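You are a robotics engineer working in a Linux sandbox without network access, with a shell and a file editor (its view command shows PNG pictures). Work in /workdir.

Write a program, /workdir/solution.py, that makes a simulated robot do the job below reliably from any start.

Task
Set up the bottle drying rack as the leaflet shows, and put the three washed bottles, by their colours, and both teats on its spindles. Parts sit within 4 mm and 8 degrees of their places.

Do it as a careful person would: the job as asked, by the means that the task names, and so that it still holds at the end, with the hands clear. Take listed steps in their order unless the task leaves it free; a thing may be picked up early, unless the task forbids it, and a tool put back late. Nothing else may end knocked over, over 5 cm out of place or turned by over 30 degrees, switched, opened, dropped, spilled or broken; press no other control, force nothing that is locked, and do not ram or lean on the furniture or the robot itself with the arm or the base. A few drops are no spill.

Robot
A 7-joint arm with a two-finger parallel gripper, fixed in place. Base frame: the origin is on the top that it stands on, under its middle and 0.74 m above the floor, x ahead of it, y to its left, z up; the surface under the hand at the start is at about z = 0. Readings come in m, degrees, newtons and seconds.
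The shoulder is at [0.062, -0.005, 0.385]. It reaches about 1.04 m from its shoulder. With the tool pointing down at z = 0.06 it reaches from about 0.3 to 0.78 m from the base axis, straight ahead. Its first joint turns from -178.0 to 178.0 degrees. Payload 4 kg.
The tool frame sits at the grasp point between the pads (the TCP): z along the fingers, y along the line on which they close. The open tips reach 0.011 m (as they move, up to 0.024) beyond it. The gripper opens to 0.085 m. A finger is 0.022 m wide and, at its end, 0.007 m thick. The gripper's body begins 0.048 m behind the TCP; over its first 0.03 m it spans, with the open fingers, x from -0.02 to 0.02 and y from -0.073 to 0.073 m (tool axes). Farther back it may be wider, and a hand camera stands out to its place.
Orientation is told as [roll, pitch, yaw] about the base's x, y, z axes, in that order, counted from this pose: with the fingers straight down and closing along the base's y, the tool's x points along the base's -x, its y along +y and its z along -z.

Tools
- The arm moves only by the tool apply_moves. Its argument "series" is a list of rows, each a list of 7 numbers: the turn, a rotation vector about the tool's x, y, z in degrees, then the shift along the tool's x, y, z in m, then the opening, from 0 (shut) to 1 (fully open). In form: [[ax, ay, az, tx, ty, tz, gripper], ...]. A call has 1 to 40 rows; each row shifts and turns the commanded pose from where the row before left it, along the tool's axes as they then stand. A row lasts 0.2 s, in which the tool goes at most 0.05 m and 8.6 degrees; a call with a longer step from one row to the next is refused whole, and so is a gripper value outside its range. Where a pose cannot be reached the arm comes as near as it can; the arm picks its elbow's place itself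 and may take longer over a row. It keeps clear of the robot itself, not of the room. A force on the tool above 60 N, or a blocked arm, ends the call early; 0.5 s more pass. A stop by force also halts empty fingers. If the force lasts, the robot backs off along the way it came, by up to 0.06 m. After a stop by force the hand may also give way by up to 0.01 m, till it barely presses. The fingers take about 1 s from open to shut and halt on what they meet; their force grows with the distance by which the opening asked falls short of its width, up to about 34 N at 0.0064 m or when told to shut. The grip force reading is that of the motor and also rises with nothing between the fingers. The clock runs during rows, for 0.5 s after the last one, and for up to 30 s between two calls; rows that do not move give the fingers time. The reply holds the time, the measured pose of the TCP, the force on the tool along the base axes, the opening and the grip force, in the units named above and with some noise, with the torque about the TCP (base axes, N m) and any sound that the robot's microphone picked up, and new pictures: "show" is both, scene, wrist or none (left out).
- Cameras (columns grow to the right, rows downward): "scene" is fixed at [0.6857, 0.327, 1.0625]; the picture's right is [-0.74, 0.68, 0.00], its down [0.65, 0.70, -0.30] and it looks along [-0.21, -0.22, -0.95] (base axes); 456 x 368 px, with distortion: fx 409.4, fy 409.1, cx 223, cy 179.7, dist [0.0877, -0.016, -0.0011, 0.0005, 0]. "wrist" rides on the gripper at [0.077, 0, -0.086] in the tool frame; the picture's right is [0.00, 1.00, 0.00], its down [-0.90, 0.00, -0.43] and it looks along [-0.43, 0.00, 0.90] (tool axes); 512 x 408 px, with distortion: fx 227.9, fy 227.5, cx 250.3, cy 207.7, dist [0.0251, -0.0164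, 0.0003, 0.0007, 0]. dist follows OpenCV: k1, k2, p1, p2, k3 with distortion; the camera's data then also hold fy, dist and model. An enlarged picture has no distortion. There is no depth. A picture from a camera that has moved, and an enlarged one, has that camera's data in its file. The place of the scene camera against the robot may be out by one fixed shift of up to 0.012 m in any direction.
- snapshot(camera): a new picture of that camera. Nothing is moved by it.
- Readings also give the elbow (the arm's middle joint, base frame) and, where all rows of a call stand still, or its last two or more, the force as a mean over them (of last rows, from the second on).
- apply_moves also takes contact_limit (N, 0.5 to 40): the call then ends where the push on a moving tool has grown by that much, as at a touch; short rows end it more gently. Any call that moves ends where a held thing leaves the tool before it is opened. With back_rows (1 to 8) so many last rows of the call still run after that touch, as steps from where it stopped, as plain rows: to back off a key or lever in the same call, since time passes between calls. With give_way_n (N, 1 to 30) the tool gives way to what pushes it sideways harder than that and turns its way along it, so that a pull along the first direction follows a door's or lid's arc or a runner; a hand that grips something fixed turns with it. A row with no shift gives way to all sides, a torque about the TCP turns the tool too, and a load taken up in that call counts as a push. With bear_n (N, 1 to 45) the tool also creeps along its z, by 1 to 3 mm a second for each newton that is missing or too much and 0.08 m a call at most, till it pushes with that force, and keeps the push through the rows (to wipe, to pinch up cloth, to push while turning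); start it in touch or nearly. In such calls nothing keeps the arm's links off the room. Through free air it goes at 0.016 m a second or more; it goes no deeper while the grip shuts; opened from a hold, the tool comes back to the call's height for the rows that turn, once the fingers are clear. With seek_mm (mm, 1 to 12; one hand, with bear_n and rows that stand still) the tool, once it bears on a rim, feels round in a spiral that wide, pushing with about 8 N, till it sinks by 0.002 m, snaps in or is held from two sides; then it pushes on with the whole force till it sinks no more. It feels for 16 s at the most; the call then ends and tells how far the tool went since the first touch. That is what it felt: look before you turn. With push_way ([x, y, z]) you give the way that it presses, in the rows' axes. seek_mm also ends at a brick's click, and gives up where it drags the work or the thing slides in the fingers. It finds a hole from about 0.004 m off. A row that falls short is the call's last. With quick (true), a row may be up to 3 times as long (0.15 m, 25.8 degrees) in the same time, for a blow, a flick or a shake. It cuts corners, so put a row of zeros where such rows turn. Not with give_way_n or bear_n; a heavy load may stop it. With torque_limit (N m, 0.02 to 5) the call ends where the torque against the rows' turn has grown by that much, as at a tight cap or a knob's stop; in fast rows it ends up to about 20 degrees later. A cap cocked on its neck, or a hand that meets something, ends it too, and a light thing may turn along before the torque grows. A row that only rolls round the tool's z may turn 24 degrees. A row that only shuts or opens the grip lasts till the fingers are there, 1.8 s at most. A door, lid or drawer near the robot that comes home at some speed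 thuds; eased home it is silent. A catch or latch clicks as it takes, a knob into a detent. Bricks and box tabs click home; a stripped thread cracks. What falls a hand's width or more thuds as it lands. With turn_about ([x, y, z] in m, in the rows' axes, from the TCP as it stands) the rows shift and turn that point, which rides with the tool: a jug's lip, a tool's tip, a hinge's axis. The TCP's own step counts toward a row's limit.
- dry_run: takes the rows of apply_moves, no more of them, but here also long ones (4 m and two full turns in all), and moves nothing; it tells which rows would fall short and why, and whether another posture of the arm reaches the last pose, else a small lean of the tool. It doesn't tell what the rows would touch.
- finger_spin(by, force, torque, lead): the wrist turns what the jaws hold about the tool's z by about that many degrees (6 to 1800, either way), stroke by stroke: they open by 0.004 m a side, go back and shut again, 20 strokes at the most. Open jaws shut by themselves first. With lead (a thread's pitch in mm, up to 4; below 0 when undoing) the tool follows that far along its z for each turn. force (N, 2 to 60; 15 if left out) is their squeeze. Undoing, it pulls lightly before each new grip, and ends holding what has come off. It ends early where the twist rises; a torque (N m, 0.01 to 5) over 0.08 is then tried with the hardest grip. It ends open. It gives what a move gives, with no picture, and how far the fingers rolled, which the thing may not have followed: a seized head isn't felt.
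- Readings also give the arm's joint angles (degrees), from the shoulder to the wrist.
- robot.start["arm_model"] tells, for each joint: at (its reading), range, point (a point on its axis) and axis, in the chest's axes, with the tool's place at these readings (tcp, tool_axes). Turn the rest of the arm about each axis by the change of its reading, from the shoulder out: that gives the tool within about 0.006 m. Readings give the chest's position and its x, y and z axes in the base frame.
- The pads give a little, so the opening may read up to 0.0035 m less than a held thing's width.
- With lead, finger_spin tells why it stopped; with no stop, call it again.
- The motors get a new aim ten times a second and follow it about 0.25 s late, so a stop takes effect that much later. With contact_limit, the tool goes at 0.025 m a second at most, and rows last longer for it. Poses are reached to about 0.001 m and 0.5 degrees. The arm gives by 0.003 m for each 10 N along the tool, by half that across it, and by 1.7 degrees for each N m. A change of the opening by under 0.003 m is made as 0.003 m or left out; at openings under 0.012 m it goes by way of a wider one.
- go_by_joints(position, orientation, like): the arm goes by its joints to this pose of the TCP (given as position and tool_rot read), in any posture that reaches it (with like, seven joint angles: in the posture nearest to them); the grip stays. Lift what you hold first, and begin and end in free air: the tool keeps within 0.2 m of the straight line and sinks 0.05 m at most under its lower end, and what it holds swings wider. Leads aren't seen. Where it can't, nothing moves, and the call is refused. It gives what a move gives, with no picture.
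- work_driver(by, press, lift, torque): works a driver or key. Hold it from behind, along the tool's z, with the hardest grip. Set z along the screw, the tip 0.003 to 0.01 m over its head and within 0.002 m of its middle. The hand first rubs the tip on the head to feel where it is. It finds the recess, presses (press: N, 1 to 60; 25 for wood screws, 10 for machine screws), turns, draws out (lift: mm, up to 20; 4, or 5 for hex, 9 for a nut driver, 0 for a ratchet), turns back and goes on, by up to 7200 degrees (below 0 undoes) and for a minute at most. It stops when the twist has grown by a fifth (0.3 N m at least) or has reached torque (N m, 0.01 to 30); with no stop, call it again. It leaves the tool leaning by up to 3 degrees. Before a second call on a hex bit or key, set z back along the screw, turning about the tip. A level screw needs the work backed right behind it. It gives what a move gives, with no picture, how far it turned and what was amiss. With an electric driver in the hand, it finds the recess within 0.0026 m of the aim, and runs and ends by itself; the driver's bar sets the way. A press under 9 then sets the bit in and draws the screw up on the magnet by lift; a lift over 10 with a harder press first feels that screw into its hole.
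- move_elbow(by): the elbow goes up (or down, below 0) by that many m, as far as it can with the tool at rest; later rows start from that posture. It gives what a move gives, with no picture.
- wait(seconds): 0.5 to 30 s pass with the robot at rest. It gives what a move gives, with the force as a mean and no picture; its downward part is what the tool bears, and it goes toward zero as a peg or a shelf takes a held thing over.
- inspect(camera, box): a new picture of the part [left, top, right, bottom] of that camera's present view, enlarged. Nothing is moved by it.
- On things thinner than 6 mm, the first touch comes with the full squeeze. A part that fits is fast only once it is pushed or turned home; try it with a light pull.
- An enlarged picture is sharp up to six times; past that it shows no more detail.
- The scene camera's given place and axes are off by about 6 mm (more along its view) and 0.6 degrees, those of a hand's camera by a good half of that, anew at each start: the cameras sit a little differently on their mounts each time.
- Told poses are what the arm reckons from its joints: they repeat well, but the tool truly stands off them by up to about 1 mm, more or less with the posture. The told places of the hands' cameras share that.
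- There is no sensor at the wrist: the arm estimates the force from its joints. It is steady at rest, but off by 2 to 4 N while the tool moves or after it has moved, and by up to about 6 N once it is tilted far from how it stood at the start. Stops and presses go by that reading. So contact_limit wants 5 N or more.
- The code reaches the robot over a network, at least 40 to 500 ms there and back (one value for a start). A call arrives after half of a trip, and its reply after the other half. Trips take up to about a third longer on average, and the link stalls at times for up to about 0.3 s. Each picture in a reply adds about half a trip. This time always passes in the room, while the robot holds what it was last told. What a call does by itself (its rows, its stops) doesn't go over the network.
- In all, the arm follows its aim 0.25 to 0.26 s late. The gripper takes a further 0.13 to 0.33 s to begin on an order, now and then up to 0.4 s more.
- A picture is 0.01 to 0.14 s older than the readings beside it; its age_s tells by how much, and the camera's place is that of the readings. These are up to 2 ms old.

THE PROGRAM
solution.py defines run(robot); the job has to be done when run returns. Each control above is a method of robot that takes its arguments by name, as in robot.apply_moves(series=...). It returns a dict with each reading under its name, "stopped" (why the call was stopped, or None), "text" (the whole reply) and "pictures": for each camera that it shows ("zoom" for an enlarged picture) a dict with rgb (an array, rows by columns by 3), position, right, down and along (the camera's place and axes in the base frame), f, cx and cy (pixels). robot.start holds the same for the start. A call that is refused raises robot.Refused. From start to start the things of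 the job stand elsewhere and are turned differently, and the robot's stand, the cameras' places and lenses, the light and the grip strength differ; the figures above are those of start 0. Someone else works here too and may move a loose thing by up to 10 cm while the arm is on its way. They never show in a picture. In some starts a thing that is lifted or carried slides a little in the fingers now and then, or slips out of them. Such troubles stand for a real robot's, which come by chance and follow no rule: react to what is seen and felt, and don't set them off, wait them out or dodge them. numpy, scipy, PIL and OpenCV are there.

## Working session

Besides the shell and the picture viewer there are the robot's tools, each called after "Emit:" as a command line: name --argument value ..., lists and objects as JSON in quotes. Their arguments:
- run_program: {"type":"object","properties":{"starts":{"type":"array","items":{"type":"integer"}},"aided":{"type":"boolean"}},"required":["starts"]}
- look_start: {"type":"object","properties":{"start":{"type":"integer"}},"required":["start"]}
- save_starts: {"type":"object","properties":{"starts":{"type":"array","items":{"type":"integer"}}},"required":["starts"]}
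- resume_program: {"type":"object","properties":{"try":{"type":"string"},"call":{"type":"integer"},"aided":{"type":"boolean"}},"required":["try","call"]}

Start 0 reads:
time: 0.0
position: [0.5366, -0.0857, 0.3135]
tool_rot: [0.0, 0.0, 0.0]
contact_force: [0.0, 0.0, 0.0]
ft_torque: [0.0, 0.0, 0.0]
grip_width: 0.0852
gripper_force: 0.2
joint angles: [20.8, 34.7, 51.5, 87.9, -28.1, 71.1, -145.0]
elbow: [0.2909, 0.0791, 0.7281]
chest position: [-0.0001, -0.0, 0.3847]
chest axes: [[1.0, 0.0, 0.0], [0.0, 1.0, 0.0], [0.0, 0.0, 1.0]]
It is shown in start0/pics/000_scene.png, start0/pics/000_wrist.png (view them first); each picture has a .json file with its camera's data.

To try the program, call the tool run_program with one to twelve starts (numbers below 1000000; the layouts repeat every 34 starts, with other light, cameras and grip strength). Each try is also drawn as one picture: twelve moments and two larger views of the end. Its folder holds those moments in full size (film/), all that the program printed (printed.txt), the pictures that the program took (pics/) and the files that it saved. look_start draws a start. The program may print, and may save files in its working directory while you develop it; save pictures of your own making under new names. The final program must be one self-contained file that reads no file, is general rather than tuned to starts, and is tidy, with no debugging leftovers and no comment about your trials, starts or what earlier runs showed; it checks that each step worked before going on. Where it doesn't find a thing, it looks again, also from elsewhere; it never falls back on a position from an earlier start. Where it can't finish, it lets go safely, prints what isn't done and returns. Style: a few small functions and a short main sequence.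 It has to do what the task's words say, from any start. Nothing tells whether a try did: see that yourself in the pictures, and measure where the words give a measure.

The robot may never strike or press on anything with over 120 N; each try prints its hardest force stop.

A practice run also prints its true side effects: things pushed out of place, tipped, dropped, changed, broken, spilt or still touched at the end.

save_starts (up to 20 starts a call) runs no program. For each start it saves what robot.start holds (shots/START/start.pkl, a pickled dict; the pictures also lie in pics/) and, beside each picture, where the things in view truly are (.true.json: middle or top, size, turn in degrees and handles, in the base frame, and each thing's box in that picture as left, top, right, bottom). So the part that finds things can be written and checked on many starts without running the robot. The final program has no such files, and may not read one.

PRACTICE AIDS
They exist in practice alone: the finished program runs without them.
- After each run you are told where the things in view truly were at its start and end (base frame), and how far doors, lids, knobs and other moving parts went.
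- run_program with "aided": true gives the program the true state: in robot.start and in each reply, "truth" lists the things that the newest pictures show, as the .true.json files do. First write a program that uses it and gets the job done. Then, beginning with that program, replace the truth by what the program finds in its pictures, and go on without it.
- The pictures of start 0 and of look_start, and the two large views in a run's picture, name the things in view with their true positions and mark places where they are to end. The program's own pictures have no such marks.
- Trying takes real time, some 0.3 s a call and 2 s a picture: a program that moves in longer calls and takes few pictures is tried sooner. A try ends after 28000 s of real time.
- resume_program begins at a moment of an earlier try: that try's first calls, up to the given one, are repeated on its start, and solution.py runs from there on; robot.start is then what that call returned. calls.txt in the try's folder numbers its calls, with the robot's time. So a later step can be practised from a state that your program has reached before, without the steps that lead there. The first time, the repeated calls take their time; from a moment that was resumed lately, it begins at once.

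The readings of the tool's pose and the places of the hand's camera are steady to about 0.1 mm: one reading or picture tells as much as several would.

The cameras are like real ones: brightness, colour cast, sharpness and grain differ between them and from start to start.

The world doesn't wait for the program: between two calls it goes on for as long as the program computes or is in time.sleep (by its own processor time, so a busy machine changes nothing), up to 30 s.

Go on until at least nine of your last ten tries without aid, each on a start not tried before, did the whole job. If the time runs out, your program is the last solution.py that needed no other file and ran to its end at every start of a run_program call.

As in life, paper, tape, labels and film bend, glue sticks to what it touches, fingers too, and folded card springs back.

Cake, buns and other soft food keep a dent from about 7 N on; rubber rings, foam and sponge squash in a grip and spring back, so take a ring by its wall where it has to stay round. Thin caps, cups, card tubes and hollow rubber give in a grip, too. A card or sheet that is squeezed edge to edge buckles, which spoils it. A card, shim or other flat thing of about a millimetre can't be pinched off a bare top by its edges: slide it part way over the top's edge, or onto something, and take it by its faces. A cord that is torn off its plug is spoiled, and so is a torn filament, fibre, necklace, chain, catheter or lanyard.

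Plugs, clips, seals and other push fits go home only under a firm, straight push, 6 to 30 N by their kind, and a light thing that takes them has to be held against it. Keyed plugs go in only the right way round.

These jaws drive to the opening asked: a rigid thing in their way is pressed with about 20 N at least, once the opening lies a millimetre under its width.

```bash
cd /workdir; ls -laR . | head -50; cat start0/pics/*.json; nproc; free -g; python3 -c "import cv2, scipy, numpy; print(cv2.__version__, scipy.__version__, numpy.__version__)"
```

```text
.:
total 16
drwxr-xr-x  4 agent agent 4096 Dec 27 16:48 .
drwxr-xr-x 22 root  root  4096 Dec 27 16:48 ..
drwxr-xr-x  2 agent agent 4096 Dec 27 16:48 pics
drwxr-xr-x  3 agent agent 4096 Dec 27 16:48 start0

./pics:
total 8
drwxr-xr-x 2 agent agent 4096 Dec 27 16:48 .
drwxr-xr-x 4 agent agent 4096 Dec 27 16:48 ..

./start0:
total 12
drwxr-xr-x 3 agent agent 4096 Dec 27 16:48 .
drwxr-xr-x 4 agent agent 4096 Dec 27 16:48 ..
drwxr-xr-x 2 agent agent 4096 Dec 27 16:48 pics

./start0/pics:
total 560
drwxr-xr-x 2 agent agent   4096 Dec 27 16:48 .
drwxr-xr-x 3 agent agent   4096 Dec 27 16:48 ..
-rw-r--r-- 1 agent agent    275 Jan  1  1970 000_scene.json
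-rw-r--r-- 1 agent agent 222578 Jan  1  1970 000_scene.png
-rw-r--r-- 1 agent agent    271 Jan  1  1970 000_wrist.json
-rw-r--r-- 1 agent agent 328890 Jan  1  1970 000_wrist.png
{"position": [0.6857, 0.327, 1.0625], "right": [-0.7355, 0.6776, 0.0], "down": [0.6453, 0.7005, -0.3047], "along": [-0.2065, -0.2241, -0.9524], "f": 409.4, "cx": 223.0, "cy": 179.7, "fy": 409.1, "dist": [0.0877, -0.016, -0.0011, 0.0005, 0], "model": "radial", "age_s": 0.115}{"position": [0.4607, -0.0855, 0.4], "right": [0.0003, 1.0, 0.0002], "down": [0.9027, -0.0003, 0.4302], "along": [0.4302, 0.0001, -0.9027], "f": 227.9, "cx": 250.3, "cy": 207.7, "fy": 227.5, "dist": [0.0251, -0.0164, 0.0003, 0.0007, 0], "model": "radial", "age_s": 0.034}2
               total        used        free      shared  buff/cache   available
Mem:               3           0           3           0           0           3
Swap:              0           0           0
4.12.0 1.16.1 2.3.5
```

View /workdir/start0/pics/000_scene.png

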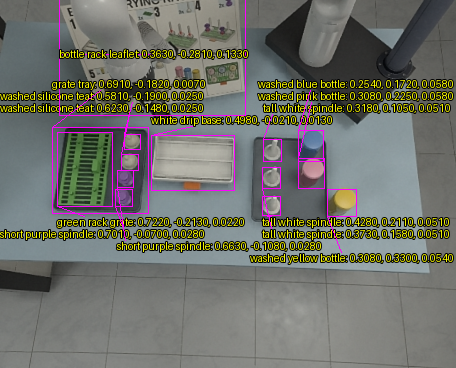

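View /workdir/start0/pics/000_wrist.png

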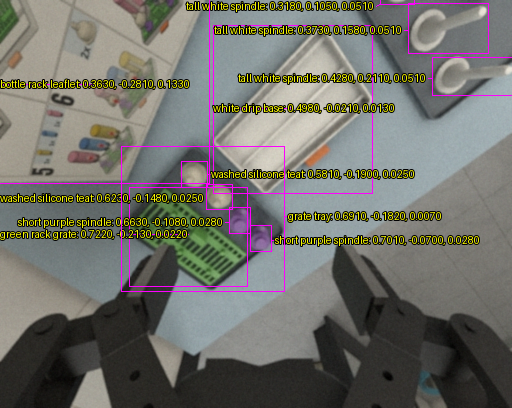

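Emit:
save_starts --starts '[0,1,2,3,4,5,6,7,8,9,10,11,12,13,14,15,16,17,18,19]'

```text
shots/0: start.pkl, pics/000_scene.true.json, pics/000_wrist.true.json
shots/1: start.pkl, pics/000_scene.true.json, pics/000_wrist.true.json
shots/2: start.pkl, pics/000_scene.true.json, pics/000_wrist.true.json
shots/3: start.pkl, pics/000_scene.true.json, pics/000_wrist.true.json
shots/4: start.pkl, pics/000_scene.true.json, pics/000_wrist.true.json
shots/5: start.pkl, pics/000_scene.true.json, pics/000_wrist.true.json
shots/6: start.pkl, pics/000_scene.true.json, pics/000_wrist.true.json
shots/7: start.pkl, pics/000_scene.true.json, pics/000_wrist.true.json
shots/8: start.pkl, pics/000_scene.true.json, pics/000_wrist.true.json
shots/9: start.pkl, pics/000_scene.true.json, pics/000_wrist.true.json
shots/10: start.pkl, pics/000_scene.true.json, pics/000_wrist.true.json
shots/11: start.pkl, pics/000_scene.true.json, pics/000_wrist.true.json
shots/12: start.pkl, pics/000_scene.true.json, pics/000_wrist.true.json
shots/13: start.pkl, pics/000_scene.true.json, pics/000_wrist.true.json
shots/14: start.pkl, pics/000_scene.true.json, pics/000_wrist.true.json
shots/15: start.pkl, pics/000_scene.true.json, pics/000_wrist.true.json
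shots/16: start.pkl, pics/000_scene.true.json, pics/000_wrist.true.json
shots/17: start.pkl, pics/000_scene.true.json, pics/000_wrist.true.json
shots/18: start.pkl, pics/000_scene.true.json, pics/000_wrist.true.json
shots/19: start.pkl, pics/000_scene.true.json, pics/000_wrist.true.json
```

Emit:
save_starts --starts '[20,21,22,23,24,25,26,27,28,29,30,31,32,33]'

```text
shots/20: start.pkl, pics/000_scene.true.json, pics/000_wrist.true.json
shots/21: start.pkl, pics/000_scene.true.json, pics/000_wrist.true.json
shots/22: start.pkl, pics/000_scene.true.json, pics/000_wrist.true.json
shots/23: start.pkl, pics/000_scene.true.json, pics/000_wrist.true.json
shots/24: start.pkl, pics/000_scene.true.json, pics/000_wrist.true.json
shots/25: start.pkl, pics/000_scene.true.json, pics/000_wrist.true.json
shots/26: start.pkl, pics/000_scene.true.json, pics/000_wrist.true.json
shots/27: start.pkl, pics/000_scene.true.json, pics/000_wrist.true.json
shots/28: start.pkl, pics/000_scene.true.json, pics/000_wrist.true.json
shots/29: start.pkl, pics/000_scene.true.json, pics/000_wrist.true.json
shots/30: start.pkl, pics/000_scene.true.json, pics/000_wrist.true.json
shots/31: start.pkl, pics/000_scene.true.json, pics/000_wrist.true.json
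shots/32: start.pkl, pics/000_scene.true.json, pics/000_wrist.true.json
shots/33: start.pkl, pics/000_scene.true.json, pics/000_wrist.true.json
```

```bash
cd /workdir; ls -R shots/0; cat shots/0/pics/000_scene.true.json; echo; python3 -c "
import pickle
s=pickle.load(open('shots/0/start.pkl','rb'))
for k,v in s.items():
    if k=='pictures':
        for c,p in v.items(): print(c,{a:(b if a!='rgb' else b.shape) for a,b in p.items()})
    else: print(k,v)
"; pip list 2>/dev/null
```

```text
shots/0:
pics
start.pkl

shots/0/pics:
000_scene.json
000_scene.png
000_scene.true.json
000_wrist.json
000_wrist.png
000_wrist.true.json
{"time_s": 0.0, "things": [{"name": "white drip base", "centre": [0.498, -0.021, 0.013], "size": [0.22, 0.15, 0.025], "yaw": 134.0, "tilt": 0, "foot_top_z": [0.0, 0.025], "box": [151, 135, 234, 190]}, {"name": "green rack grate", "centre": [0.722, -0.213, 0.022], "size": [0.21, 0.12, 0.036], "yaw": -135.0, "tilt": 0, "foot_top_z": [0.004, 0.04], "box": [57, 132, 112, 206]}, {"name": "tall white spindle", "centre": [0.428, 0.211, 0.051], "size": [0.048, 0.046, 0.094], "yaw": 134.0, "tilt": 0, "foot_top_z": [0.004, 0.098], "box": [262, 196, 280, 215]}, {"name": "tall white spindle", "centre": [0.373, 0.158, 0.051], "size": [0.048, 0.046, 0.094], "yaw": 134.0, "tilt": 0, "foot_top_z": [0.004, 0.098], "box": [262, 167, 280, 188]}, {"name": "tall white spindle", "centre": [0.318, 0.105, 0.051], "size": [0.048, 0.046, 0.094], "yaw": 134.0, "tilt": 0, "foot_top_z": [0.004, 0.098], "box": [263, 139, 281, 161]}, {"name": "short purple spindle", "centre": [0.701, -0.07, 0.028], "size": [0.038, 0.037, 0.048], "yaw": 135.0, "tilt": 0, "foot_top_z": [0.004, 0.052], "box": [115, 189, 132, 206]}, {"name": "short purple spindle", "centre": [0.663, -0.108, 0.028], "size":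 [0.038, 0.037, 0.048], "yaw": 135.0, "tilt": 0, "foot_top_z": [0.004, 0.052], "box": [117, 170, 133, 187]}, {"name": "washed pink bottle", "centre": [0.308, 0.225, 0.058], "size": [0.052, 0.052, 0.108], "yaw": 134.0, "tilt": 0, "foot_top_z": [0.004, 0.112], "box": [298, 158, 324, 188]}, {"name": "washed blue bottle", "centre": [0.254, 0.172, 0.058], "size": [0.052, 0.052, 0.108], "yaw": 134.0, "tilt": 0, "foot_top_z": [0.004, 0.112], "box": [298, 130, 323, 161]}, {"name": "washed yellow bottle", "centre": [0.308, 0.33, 0.054], "size": [0.052, 0.052, 0.108], "yaw": 73.0, "tilt": 0, "foot_top_z": [0.0, 0.108], "box": [327, 189, 356, 216]}, {"name": "washed silicone teat", "centre": [0.623, -0.148, 0.025], "size": [0.046, 0.046, 0.041], "yaw": 135.0, "tilt": 0, "foot_top_z": [0.004, 0.045], "box": [121, 154, 138, 170]}, {"name": "washed silicone teat", "centre": [0.581, -0.19, 0.025], "size": [0.046, 0.046, 0.041], "yaw": 135.0, "tilt": 0, "foot_top_z": [0.004, 0.045], "box": [124, 134, 140, 149]}, {"name": "bottle rack leaflet", "centre": [0.363, -0.281, 0.133], "size": [0.42, 0.193, 0.265], "yaw": 147.0, "tilt": 0, "foot_top_z": [0.0, 0.265], "box": [59, -12, 245, 115]}, {"name": "grate tray", "centre": [0.691, -0.182, 0.007], "size": [0.23, 0.24, 0.014], "yaw": 135.0, "tilt": 0, "foot_top_z": [0.0, 0.014], "box": [52, 127, 148, 213]}]}
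stopped None
text time: 0.0
position: [0.5366, -0.0857, 0.3135]
tool_rot: [0.0, 0.0, 0.0]
contact_force: [0.0, 0.0, 0.0]
ft_torque: [0.0, 0.0, 0.0]
grip_width: 0.0852
gripper_force: 0.2
joint angles: [20.8, 34.7, 51.5, 87.9, -28.1, 71.1, -145.0]
elbow: [0.2909, 0.0791, 0.7281]
chest position: [-0.0001, -0.0, 0.3847]
chest axes: [[1.0, 0.0, 0.0], [0.0, 1.0, 0.0], [0.0, 0.0, 1.0]]
time 0.0
position [0.5366, -0.0857, 0.3135]
tool_rot [0.0, 0.0, 0.0]
contact_force [0.0, 0.0, 0.0]
ft_torque [0.0, 0.0, 0.0]
grip_width 0.0852
gripper_force 0.2
joint angles [20.8, 34.7, 51.5, 87.9, -28.1, 71.1, -145.0]
elbow [0.2909, 0.0791, 0.7281]
chest position [-0.0001, -0.0, 0.3847]
chest axes [[1.0, 0.0, 0.0], [0.0, 1.0, 0.0], [0.0, 0.0, 1.0]]
scene {'position': array([0.6857, 0.327 , 1.0625]), 'right': array([-0.7355,  0.6776,  0.    ]), 'down': array([ 0.6453,  0.7005, -0.3047]), 'along': array([-0.2065, -0.2241, -0.9524]), 'f': 409.4, 'cx': 223.0, 'cy': 179.7, 'fy': 409.1, 'dist': array([ 0.0877, -0.016 , -0.0011,  0.0005,  0.    ]), 'model': 'radial', 'age_s': 0.115, 'rgb': (368, 456, 3)}
wrist {'position': array([ 0.4607, -0.0855,  0.4   ]), 'right': array([3.e-04, 1.e+00, 2.e-04]), 'down': array([ 9.027e-01, -3.000e-04,  4.302e-01]), 'along': array([ 4.302e-01,  1.000e-04, -9.027e-01]), 'f': 227.9, 'cx': 250.3, 'cy': 207.7, 'fy': 227.5, 'dist': array([ 0.0251, -0.0164,  0.0003,  0.0007,  0.    ]), 'model': 'radial', 'age_s': 0.034, 'rgb': (408, 512, 3)}
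arm_model {'at': [20.79, 34.7, 51.49, 87.92, -28.09, 71.08, -144.99], 'range': [[-175.0, 175.0], [-126.0, 126.0], [-175.0, 175.0], [2.0, 145.0], [-175.0, 175.0], [-117.0, 117.0], [-175.0, 175.0]], 'point': [[0.06, 0.0, -0.1283], [0.0619, -0.005, 0.0], [0.1761, 0.0315, 0.173], [0.2905, 0.0792, 0.3431], [0.4545, -0.0286, 0.2727], [0.5368, -0.0859, 0.2383], [0.5368, -0.0857, 0.0709]], 'axis': [[0.0, 0.0, 1.0], [-0.355, 0.9349, 0.0], [-0.5322, -0.2021, -0.8221], [0.3804, 0.8105, -0.4454], [-0.7752, 0.5421, 0.3244], [0.573, 0.8195, -0.0001], [0.0002, 0.0, 1.0]], 'slides': [False, False, False, False, False, False, False], 'tcp': [0.5368, -0.0857, -0.0712], 'tool_axes': [[-1.0, -0.0008, 0.0002], [-0.0008, 1.0, 0.0], [-0.0002, 0.0, -1.0]]}
```

```bash
cd /workdir; mkdir -p v; python3 -c "
import cv2,numpy as np
for name,rng in (('a',range(0,12)),('b',range(12,24)),('c',range(24,34))):
    ims=[cv2.imread(f'shots/{i}/pics/000_scene.png') for i in rng]
    print([i.shape for i in ims])
    ims=[cv2.putText(cv2.resize(m,(456,368)),str(i),(5,25),0,0.8,(0,0,255),2) for m,i in zip(ims,rng)]
    while len(ims)<12: ims.append(np.zeros_like(ims[0]))
    cv2.imwrite(f'v/sheet_{name}.png',np.vstack([np.hstack(ims[r*4:r*4+4]) for r in range(3)]))
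"; python3 -m pip list 2>/dev/null; which gcc g++ clang; python3 --version
```

```text
[(368, 456, 3), (368, 456, 3), (368, 456, 3), (368, 456, 3), (368, 456, 3), (368, 456, 3), (368, 456, 3), (368, 456, 3), (368, 456, 3), (368, 456, 3), (368, 456, 3), (368, 456, 3)]
[(368, 456, 3), (368, 456, 3), (368, 456, 3), (368, 456, 3), (368, 456, 3), (368, 456, 3), (368, 456, 3), (368, 456, 3), (368, 456, 3), (368, 456, 3), (368, 456, 3), (368, 456, 3)]
[(368, 456, 3), (368, 456, 3), (368, 456, 3), (368, 456, 3), (368, 456, 3), (368, 456, 3), (368, 456, 3), (368, 456, 3), (368, 456, 3), (368, 456, 3)]
Python 3.13.15which: no gcc in (/usr/local/sbin:/usr/local/bin:/usr/sbin:/usr/bin:/sbin:/bin)
which: no g++ in (/usr/local/sbin:/usr/local/bin:/usr/sbin:/usr/bin:/sbin:/bin)
which: no clang in (/usr/local/sbin:/usr/local/bin:/usr/sbin:/usr/bin:/sbin:/bin)
```

View /workdir/v/sheet_a.png

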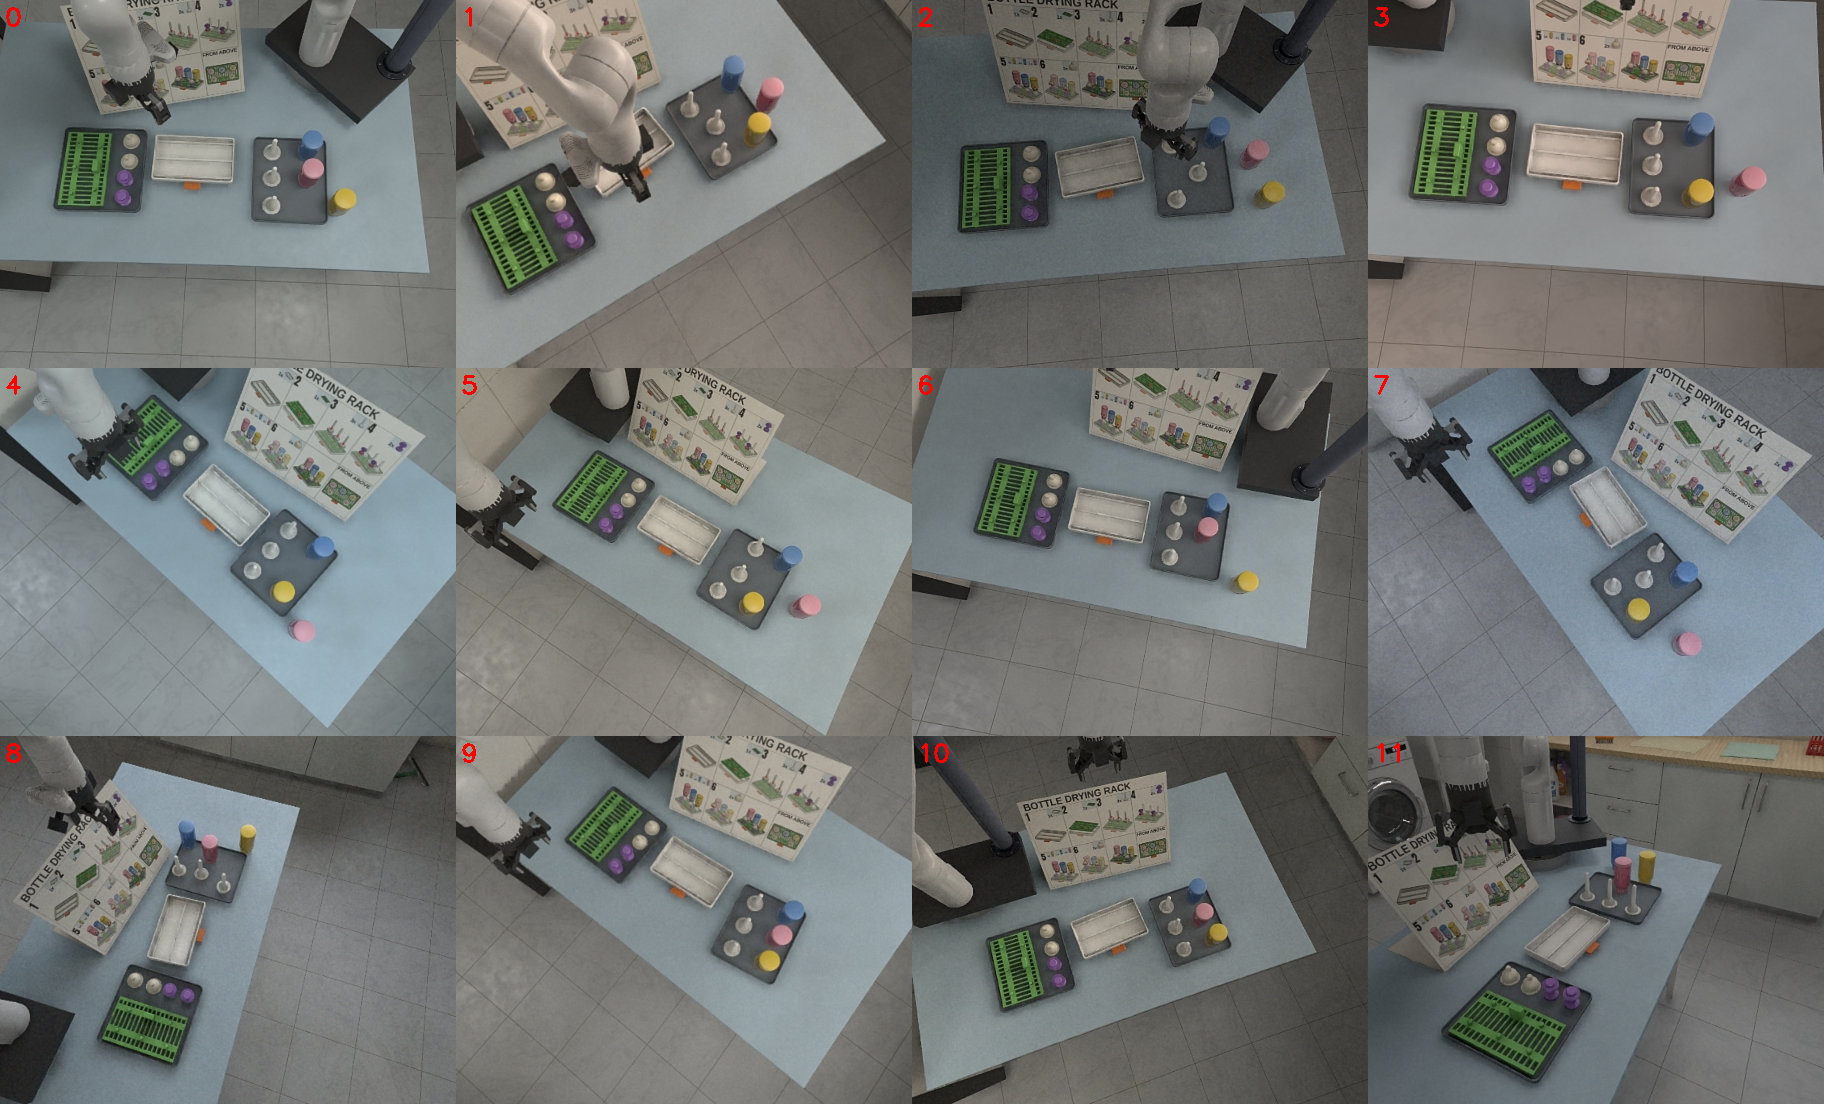

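View /workdir/v/sheet_b.png

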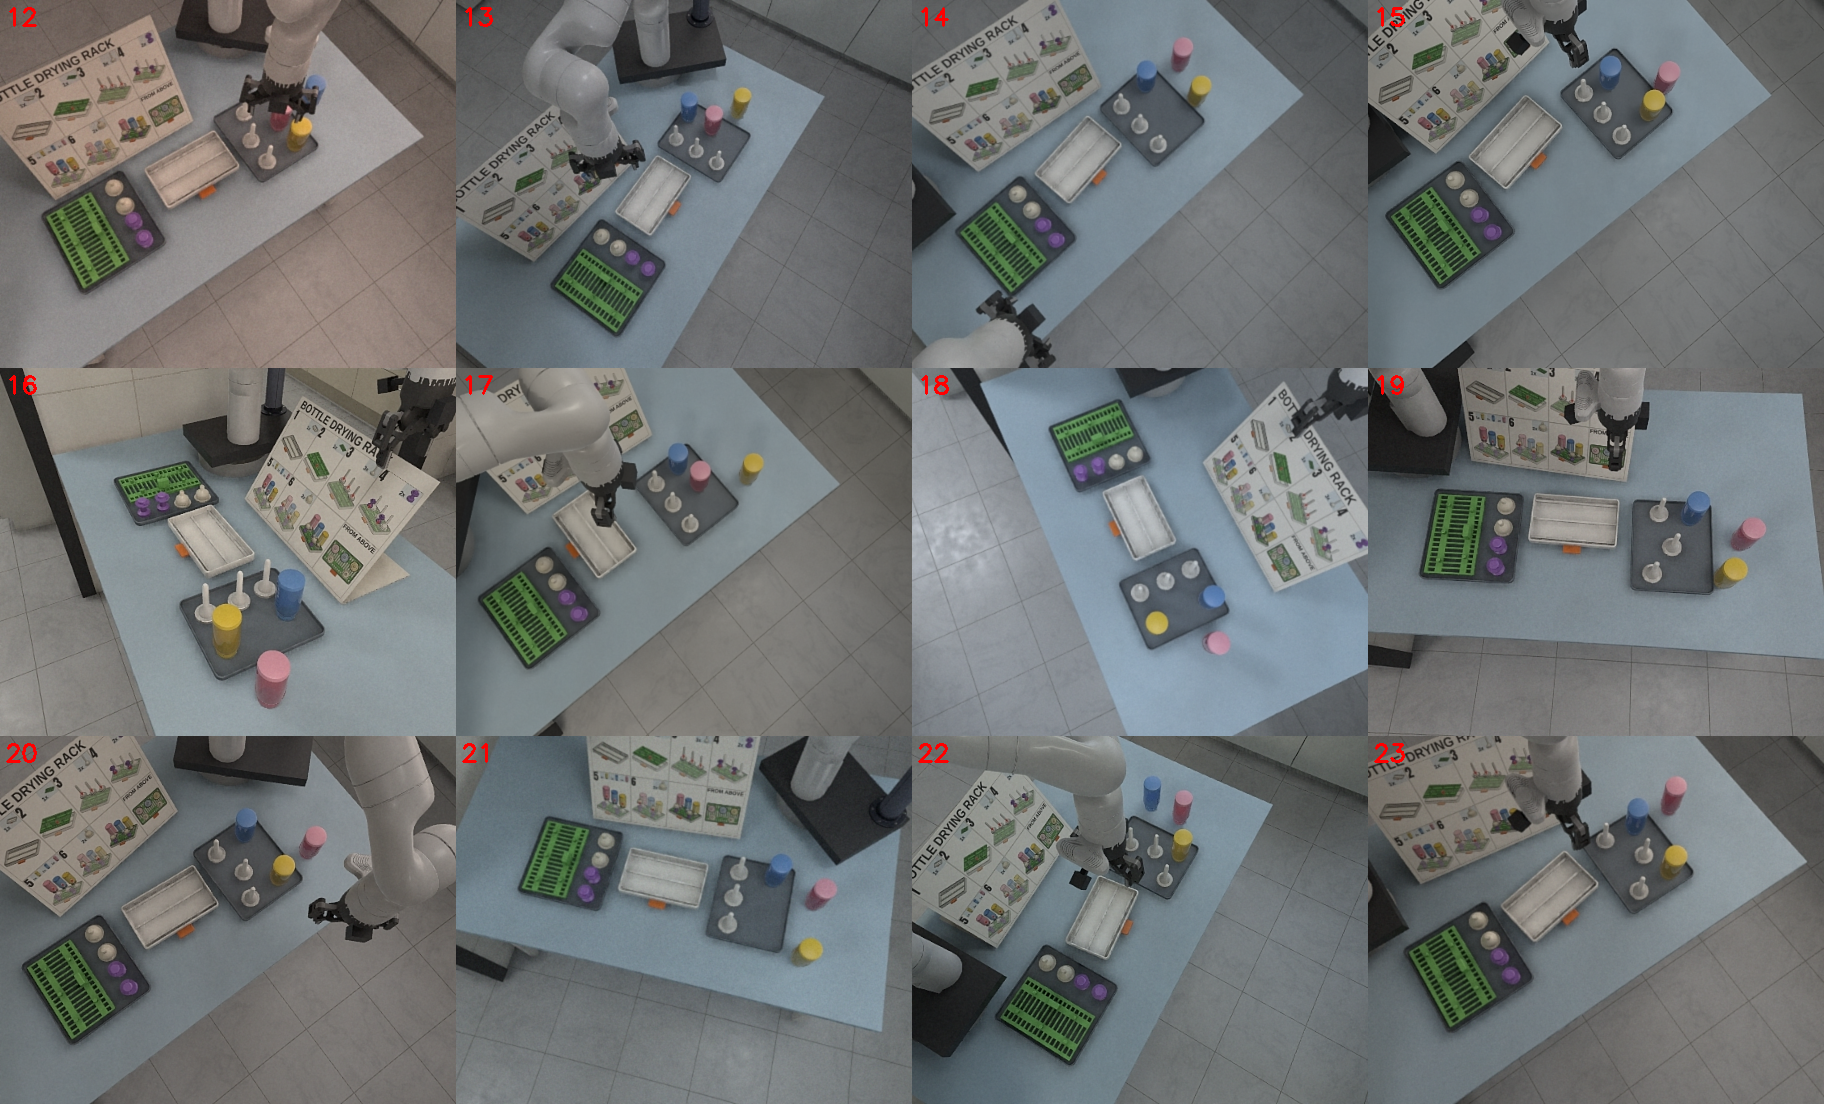

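View /workdir/v/sheet_c.png

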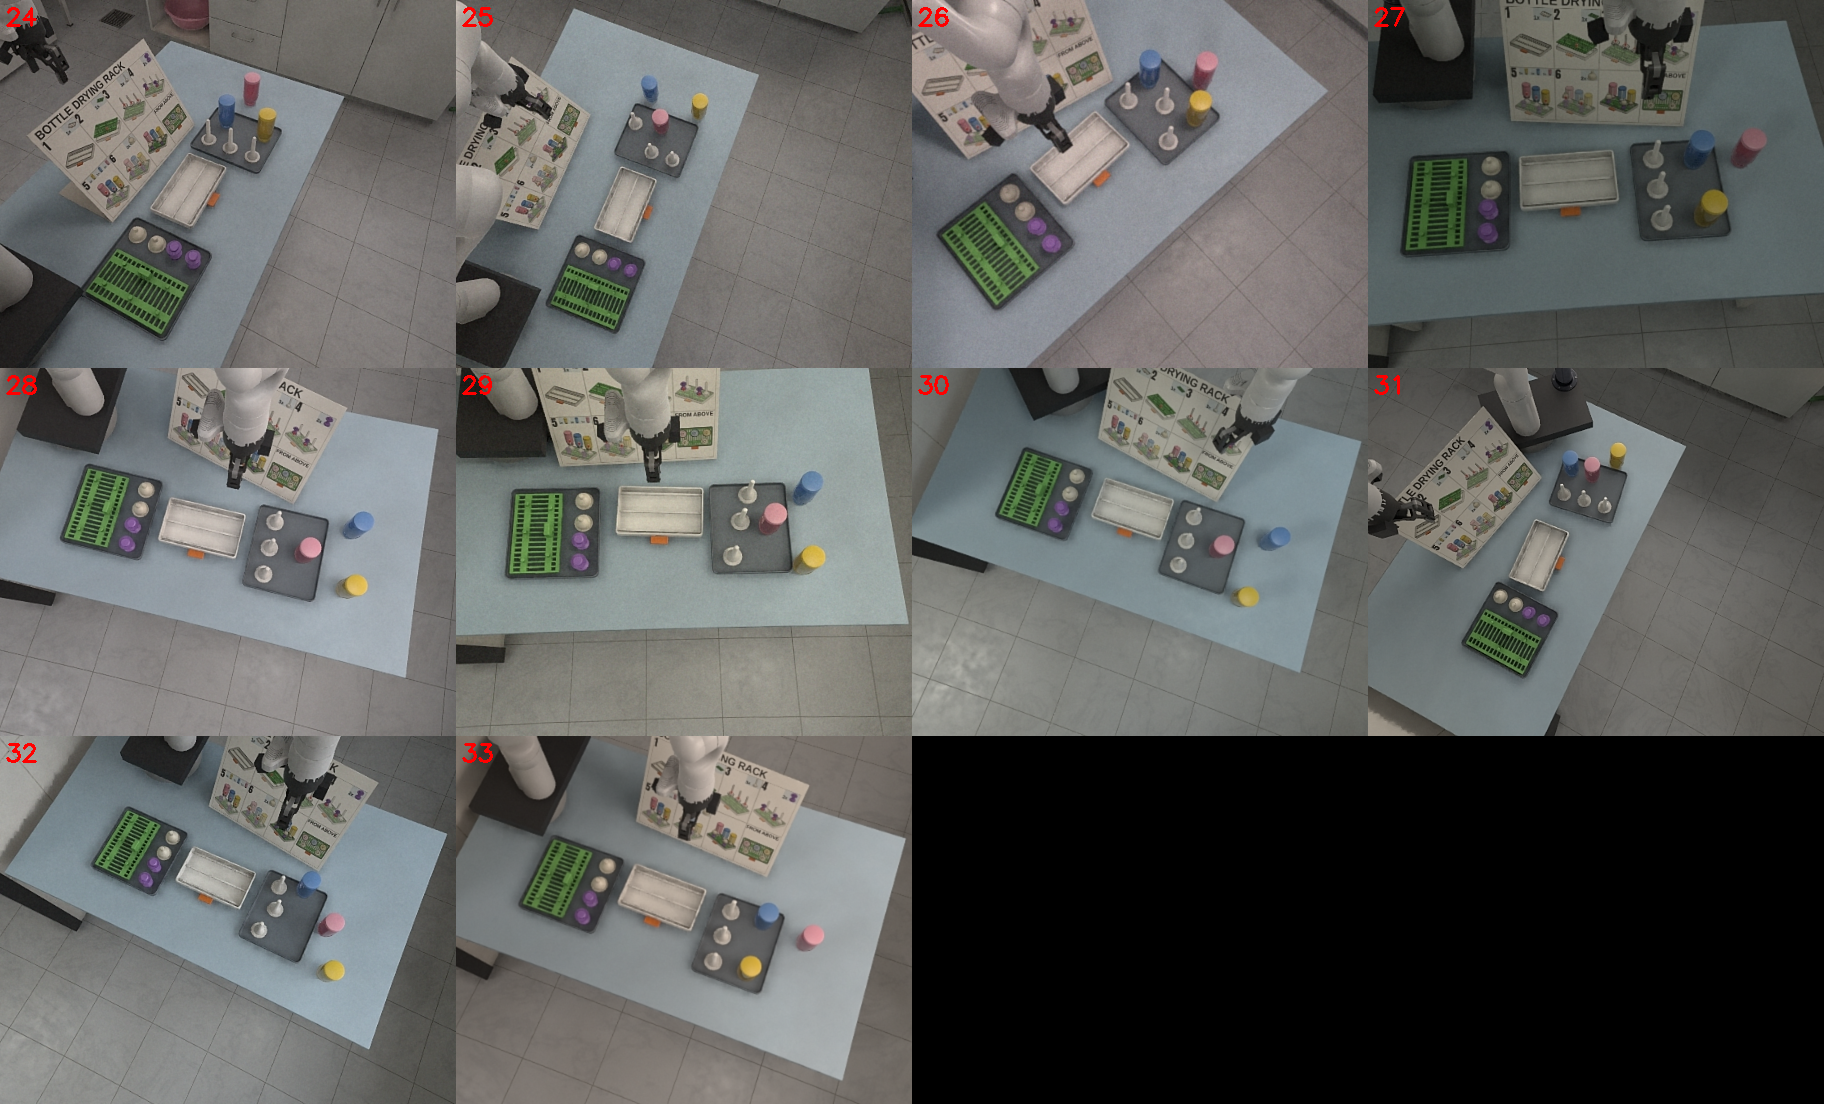

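Emit:
look_start --start 4

```text
time: 0.0
position: [0.2502, -0.3931, 0.3444]
tool_rot: [-0.1, -0.1, -0.1]
contact_force: [0.0, 0.0, 0.0]
ft_torque: [0.0, 0.0, 0.0]
grip_width: 0.0853
gripper_force: 0.1
joint angles: [-62.0, 20.4, 3.3, 93.0, -1.3, 66.5, -114.4]
elbow: [0.124, -0.1329, 0.779]
chest position: [-0.0, -0.0002, 0.3848]
chest axes: [[1.0, -0.0004, 0.0], [0.0004, 1.0, 0.0], [0.0, 0.0, 1.0]]
pictures: runs/003_start4/pics/000_scene.png, runs/003_start4/pics/000_wrist.png
```

```bash
cd /workdir; python3 -c "
import json,pickle,numpy as np
for i in range(34):
    s=pickle.load(open(f'shots/{i}/start.pkl','rb'))
    t=json.load(open(f'shots/{i}/pics/000_scene.true.json'))['things']
    d={}
    for x in t: d.setdefault(x['name'],[]).append(x)
    def f(n):
        if n not in d: return '-'
        x=d[n][0]; return '(%.2f %.2f %.3f|%d)'%(*x['centre'],x['yaw'])
    r=[np.hypot(*x['centre'][:2]) for x in t if 'leaflet' not in x['name']]
    print(i,len(t),np.round(s['position'],2),s['tool_rot'][2],'B',f('white drip base'),'G',f('green rack grate'),'L',f('bottle rack leaflet'),'r %.2f %.2f'%(min(r),max(r)),s['chest position'][2],np.round(s['pictures']['scene']['position'],2))
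"
```

```text
0 14 [ 0.54 -0.09  0.31] 0.0 B (0.50 -0.02 0.013|134) G (0.72 -0.21 0.022|-135) L (0.36 -0.28 0.133|147) r 0.31 0.75 0.3847 [0.69 0.33 1.06]
1 15 [ 0.37 -0.39  0.27] 0.0 B (0.41 -0.27 0.013|8) G (0.09 -0.31 0.022|90) L (0.38 -0.02 0.133|-3) r 0.31 0.85 0.3847 [ 0.34 -0.64  0.99]
2 14 [0.41 0.11 0.27] -0.1 B (0.50 -0.01 0.013|143) G (0.72 -0.21 0.022|-135) L (0.31 -0.24 0.133|127) r 0.28 0.75 0.3845 [0.68 0.27 1.04]
3 14 [ 0.54 -0.1   0.31] -0.1 B (0.45 -0.36 0.013|-2) G (0.14 -0.36 0.022|90) L (0.54 -0.07 0.133|-2) r 0.38 0.93 0.3847 [ 0.5  -0.64  1.01]
4 13 [ 0.25 -0.39  0.34] -0.1 B (0.41 -0.26 0.013|0) G (0.09 -0.26 0.022|90) L - r 0.27 0.86 0.3848 [ 0.59 -0.48  1.01]
5 13 [ 0.2 -0.5  0.3] -0.1 B (0.44 -0.25 0.013|0) G (0.14 -0.26 0.022|90) L - r 0.29 0.89 0.3849 [ 0.65 -0.56  1.  ]
6 13 [0.49 0.08 0.35] 0.0 B (0.46 0.36 0.013|180) G (0.76 0.36 0.022|-90) L (0.36 0.03 0.133|174) r 0.33 0.84 0.3849 [0.34 0.65 1.06]
7 13 [ 0.2  -0.5   0.29] 0.0 B (0.39 -0.21 0.013|-5) G (0.09 -0.26 0.022|90) L - r 0.27 0.86 0.3849 [ 0.72 -0.5   0.98]
8 14 [ 0.54 -0.09  0.34] 0.0 B (0.44 -0.30 0.013|4) G (0.14 -0.31 0.022|90) L (0.52 -0.04 0.133|-8) r 0.34 0.91 0.3848 [ 0.16 -0.53  0.99]
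9 13 [ 0.11 -0.53  0.24] 0.0 B (0.39 -0.28 0.013|5) G (0.09 -0.31 0.022|90) L - r 0.31 0.80 0.3848 [ 0.6  -0.57  1.03]
10 13 [-0.04  0.5   0.31] 0.0 B (0.29 0.40 0.013|95) G (0.31 0.09 0.022|180) L (0.01 0.47 0.133|86) r 0.31 0.81 0.3848 [0.57 0.38 1.06]
11 14 [ 0.51 -0.19  0.3 ] 0.0 B (0.49 -0.01 0.013|129) G (0.72 -0.21 0.022|-135) L (0.29 -0.26 0.133|136) r 0.30 0.75 0.3846 [ 1.2  -0.18  0.65]
12 13 [0.44 0.18 0.28] 0.0 B (0.50 0.01 0.013|134) G (0.72 -0.21 0.022|-135) L - r 0.31 0.75 0.3847 [0.89 0.16 0.97]
13 15 [ 0.5  -0.16  0.3 ] 0.1 B (0.49 -0.08 0.013|135) G (0.72 -0.28 0.022|-135) L (0.41 -0.35 0.133|128) r 0.25 0.78 0.3849 [ 0.8  -0.07  0.99]
14 13 [ 0.17 -0.46  0.35] -0.1 B (0.44 -0.23 0.013|7) G (0.14 -0.26 0.022|90) L - r 0.29 0.86 0.3849 [ 0.41 -0.49  1.02]
15 14 [ 0.52 -0.23  0.29] 0.0 B (0.34 -0.26 0.013|11) G (0.04 -0.31 0.022|90) L (0.35 -0.01 0.133|8) r 0.27 0.82 0.3849 [ 0.34 -0.56  1.03]
16 14 [0.56 0.05 0.29] -0.1 B (0.33 -0.25 0.013|3) G (0.04 -0.26 0.022|90) L (0.42 0.03 0.133|1) r 0.23 0.81 0.3849 [ 1.02 -0.55  0.69]
17 14 [0.54 0.09 0.35] 0.0 B (0.42 0.08 0.013|-46) G (0.28 -0.16 0.022|135) L (0.33 0.33 0.133|41) r 0.31 0.88 0.3849 [ 0.67 -0.14  1.05]
18 13 [0.51 0.1  0.34] 0.1 B (0.44 -0.26 0.013|0) G (0.14 -0.26 0.022|90) L (0.57 0.09 0.133|0) r 0.29 0.86 0.3848 [ 0.76 -0.41  1.  ]
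19 15 [ 0.52 -0.14  0.26] -0.1 B (0.43 -0.22 0.013|-2) G (0.14 -0.26 0.022|90) L (0.36 0.03 0.133|-5) r 0.29 0.88 0.3847 [ 0.52 -0.61  1.  ]
20 13 [0.52 0.29 0.26] 0.0 B (0.49 -0.07 0.013|131) G (0.72 -0.28 0.022|-135) L - r 0.26 0.78 0.3846 [0.72 0.09 1.01]
21 14 [ 0.46 -0.29  0.35] 0.0 B (0.51 0.00 0.013|135) G (0.72 -0.21 0.022|-135) L (0.35 -0.21 0.133|139) r 0.29 0.75 0.3849 [0.69 0.41 1.04]
22 15 [ 0.4  -0.28  0.33] -0.1 B (0.39 -0.25 0.013|6) G (0.09 -0.26 0.022|90) L (0.38 0.07 0.133|3) r 0.27 0.84 0.3847 [ 0.14 -0.51  0.98]
23 15 [ 0.51 -0.21  0.28] 0.0 B (0.44 -0.23 0.013|10) G (0.14 -0.26 0.022|90) L (0.40 0.06 0.133|-7) r 0.29 0.86 0.3847 [ 0.33 -0.56  1.  ]
24 13 [0.5  0.22 0.26] -0.1 B (0.49 -0.19 0.013|1) G (0.19 -0.21 0.022|90) L (0.52 0.04 0.133|-2) r 0.28 0.93 0.3848 [ 0.03 -0.51  0.83]
25 14 [0.56 0.02 0.28] -0.1 B (0.44 -0.26 0.013|0) G (0.14 -0.26 0.022|90) L (0.47 0.08 0.133|1) r 0.29 0.90 0.3848 [ 0.36 -0.46  1.09]
26 15 [ 0.4  -0.32  0.25] -0.1 B (0.44 -0.33 0.013|3) G (0.14 -0.36 0.022|90) L (0.46 -0.08 0.133|-10) r 0.38 0.89 0.3847 [ 0.3  -0.67  0.98]
27 14 [ 0.48 -0.28  0.35] -0.1 B (0.33 -0.34 0.013|1) G (0.04 -0.36 0.022|90) L (0.42 -0.08 0.133|-6) r 0.32 0.79 0.3849 [ 0.34 -0.77  0.98]
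28 14 [ 0.52 -0.17  0.3 ] -0.1 B (0.44 -0.26 0.013|0) G (0.14 -0.26 0.022|90) L (0.50 0.03 0.133|-16) r 0.29 0.91 0.3848 [ 0.56 -0.52  1.03]
29 15 [ 0.41 -0.23  0.25] 0.0 B (0.40 -0.27 0.013|-3) G (0.09 -0.31 0.022|90) L (0.34 -0.02 0.133|2) r 0.31 0.86 0.3846 [ 0.46 -0.63  1.04]
30 14 [0.5  0.3  0.25] 0.1 B (0.48 0.01 0.013|45) G (0.28 -0.23 0.022|135) L (0.34 0.22 0.133|34) r 0.32 0.86 0.3848 [ 0.77 -0.1   1.05]
31 13 [ 0.39 -0.32  0.33] 0.0 B (0.49 -0.09 0.013|140) G (0.72 -0.28 0.022|-135) L (0.25 -0.24 0.133|124) r 0.25 0.78 0.3848 [0.72 0.03 1.03]
32 14 [ 0.49 -0.24  0.35] 0.0 B (0.34 -0.35 0.013|1) G (0.04 -0.36 0.022|90) L (0.43 -0.06 0.133|-8) r 0.32 0.89 0.3849 [ 0.54 -0.69  1.02]
33 15 [ 0.53 -0.04  0.29] -0.1 B (0.49 -0.17 0.013|-1) G (0.19 -0.21 0.022|90) L (0.55 0.12 0.133|-5) r 0.28 0.91 0.3847 [ 0.68 -0.58  1.35]
```

```bash
cd /workdir; cat > solution.py <<'EOF'
import cv2, numpy as np
def run(robot):
    boxes=[(220,0,430,160),(235,0,305,60),(285,10,355,70),(315,40,385,100),(350,60,425,125),(220,35,285,95),(250,60,315,120),(285,80,350,140),(310,100,375,155),
      (180,90,280,180),(110,20,215,135),(225,135,345,255)]
    for i,b in enumerate(boxes):
        r=robot.inspect(camera='scene',box=list(b))
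        p=r['pictures']['zoom']
        print(r['text'],{a:(v if a!='rgb' else v.shape) for a,v in p.items()})
EOF
```

```text
(no output)
```

Emit:
run_program --starts '[4]' --aided true

```text
start 4: the program ran to its end; ended at 3 s after 12 calls; force stops 0; side effects: none; picture: runs/004_start4/film.png
truly, at the start (base frame, m): white drip base middle [0.407, -0.258, 0.013], turned 0.0 degrees; green rack grate middle [0.089, -0.26, 0.022], turned 90.0 degrees; tall white spindle middle [0.584, -0.336, 0.051], turned 0.0 degrees; tall white spindle middle [0.584, -0.26, 0.051], turned 0.0 degrees; tall white spindle middle [0.584, -0.184, 0.051], turned 0.0 degrees; short purple spindle middle [0.205, -0.346, 0.028], turned 0.0 degrees; short purple spindle middle [0.205, -0.292, 0.028], turned 0.0 degrees; washed pink bottle middle [0.775, -0.376, 0.054], turned 114.0 degrees; washed blue bottle middle [0.677, -0.184, 0.058], turned 0.0 degrees; washed yellow bottle middle [0.677, -0.336, 0.058], turned 0.0 degrees; washed silicone teat middle [0.205, -0.236, 0.025], turned 0.0 degrees; washed silicone teat middle [0.205, -0.176, 0.025], turned 0.0 degrees; grate tray middle [0.133, -0.26, 0.007], turned 0.0 degrees
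truly, at the end (base frame, m): white drip base middle [0.407, -0.258, 0.013], turned 0.0 degrees; green rack grate middle [0.089, -0.26, 0.022], turned 90.0 degrees; tall white spindle middle [0.584, -0.336, 0.051], turned 0.0 degrees; tall white spindle middle [0.584, -0.26, 0.051], turned 0.0 degrees; tall white spindle middle [0.584, -0.184, 0.051], turned 0.0 degrees; short purple spindle middle [0.205, -0.346, 0.028], turned 0.0 degrees; short purple spindle middle [0.205, -0.292, 0.028], turned 0.0 degrees; washed pink bottle middle [0.775, -0.376, 0.054], turned 114.0 degrees; washed blue bottle middle [0.677, -0.184, 0.058], turned 0.0 degrees; washed yellow bottle middle [0.677, -0.336, 0.058], turned 0.0 degrees; washed silicone teat middle [0.205, -0.236, 0.025], turned 0.0 degrees; washed silicone teat middle [0.205, -0.176, 0.025], turned 0.0 degrees; grate tray middle [0.133, -0.26, 0.007], turned 0.0 degrees
: 2319.8, 'cx': -555.0, 'cy': 863.2, 'age_s': 0.026, 'rgb': (373, 456, 3)}
5.80 times; it has an f, cx and cy of its own {'position': array([ 0.5924, -0.4755,  1.0052]), 'right': array([0.7481, 0.6636, 0.    ]), 'down': array([ 0.6549, -0.7383, -0.1612]), 'along': array([-0.107 ,  0.1206, -0.9869]), 'f': 2139.8, 'cx': -703.6, 'cy': 681.0, 'age_s': 0.052, 'rgb': (373, 456, 3)}
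6.35 times; it has an f, cx and cy of its own {'position': array([ 0.5924, -0.4755,  1.0052]), 'right': array([0.7481, 0.6636, 0.    ]), 'down': array([ 0.6549, -0.7383, -0.1612]), 'along': array([-0.107 ,  0.1206, -0.9869]), 'f': 2342.1, 'cx': 42.1, 'cy': 906.2, 'age_s': 0.035, 'rgb': (373, 456, 3)}
6.28 times; it has an f, cx and cy of its own {'position': array([ 0.5924, -0.4755,  1.0052]), 'right': array([0.7481, 0.6636, 0.    ]), 'down': array([ 0.6549, -0.7383, -0.1612]), 'along': array([-0.107 ,  0.1206, -0.9869]), 'f': 2316.7, 'cx': -142.4, 'cy': 744.4, 'age_s': 0.028, 'rgb': (373, 456, 3)}
6.25 times; it has an f, cx and cy of its own {'position': array([ 0.5924, -0.4755,  1.0052]), 'right': array([0.7481, 0.6636, 0.    ]), 'down': array([ 0.6549, -0.7383, -0.1612]), 'along': array([-0.107 ,  0.1206, -0.9869]), 'f': 2307.3, 'cx': -356.5, 'cy': 617.7, 'age_s': 0.044, 'rgb': (373, 456, 3)}
6.80 times; it has an f, cx and cy of its own {'position': array([ 0.5924, -0.4755,  1.0052]), 'right': array([0.7481, 0.6636, 0.    ]), 'down': array([ 0.6549, -0.7383, -0.1612]), 'along': array([-0.107 ,  0.1206, -0.9869]), 'f': 2510.6, 'cx': -574.5, 'cy': 537.6, 'age_s': 0.047, 'rgb': (373, 456, 3)}
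4.16 times; it has an f, cx and cy of its own {'position': array([ 0.5924, -0.4755,  1.0052]), 'right': array([0.7481, 0.6636, 0.    ]), 'down': array([ 0.6549, -0.7383, -0.1612]), 'along': array([-0.107 ,  0.1206, -0.9869]), 'f': 1534.7, 'cx': 199.0, 'cy': 371.0, 'age_s': 0.03, 'rgb': (373, 456, 3)}
3.30 times; it has an f, cx and cy of its own {'position': array([ 0.5924, -0.4755,  1.0052]), 'right': array([0.7481, 0.6636, 0.    ]), 'down': array([ 0.6549, -0.7383, -0.1612]), 'along': array([-0.107 ,  0.1206, -0.9869]), 'f': 1217.7, 'cx': 425.7, 'cy': 518.6, 'age_s': 0.023, 'rgb': (373, 456, 3)}
3.11 times; it has an f, cx and cy of its own {'position': array([ 0.5924, -0.4755,  1.0052]), 'right': array([0.7481, 0.6636, 0.    ]), 'down': array([ 0.6549, -0.7383, -0.1612]), 'along': array([-0.107 ,  0.1206, -0.9869]), 'f': 1146.7, 'cx': 37.2, 'cy': 138.8, 'age_s': 0.049, 'rgb': (373, 456, 3)}
```

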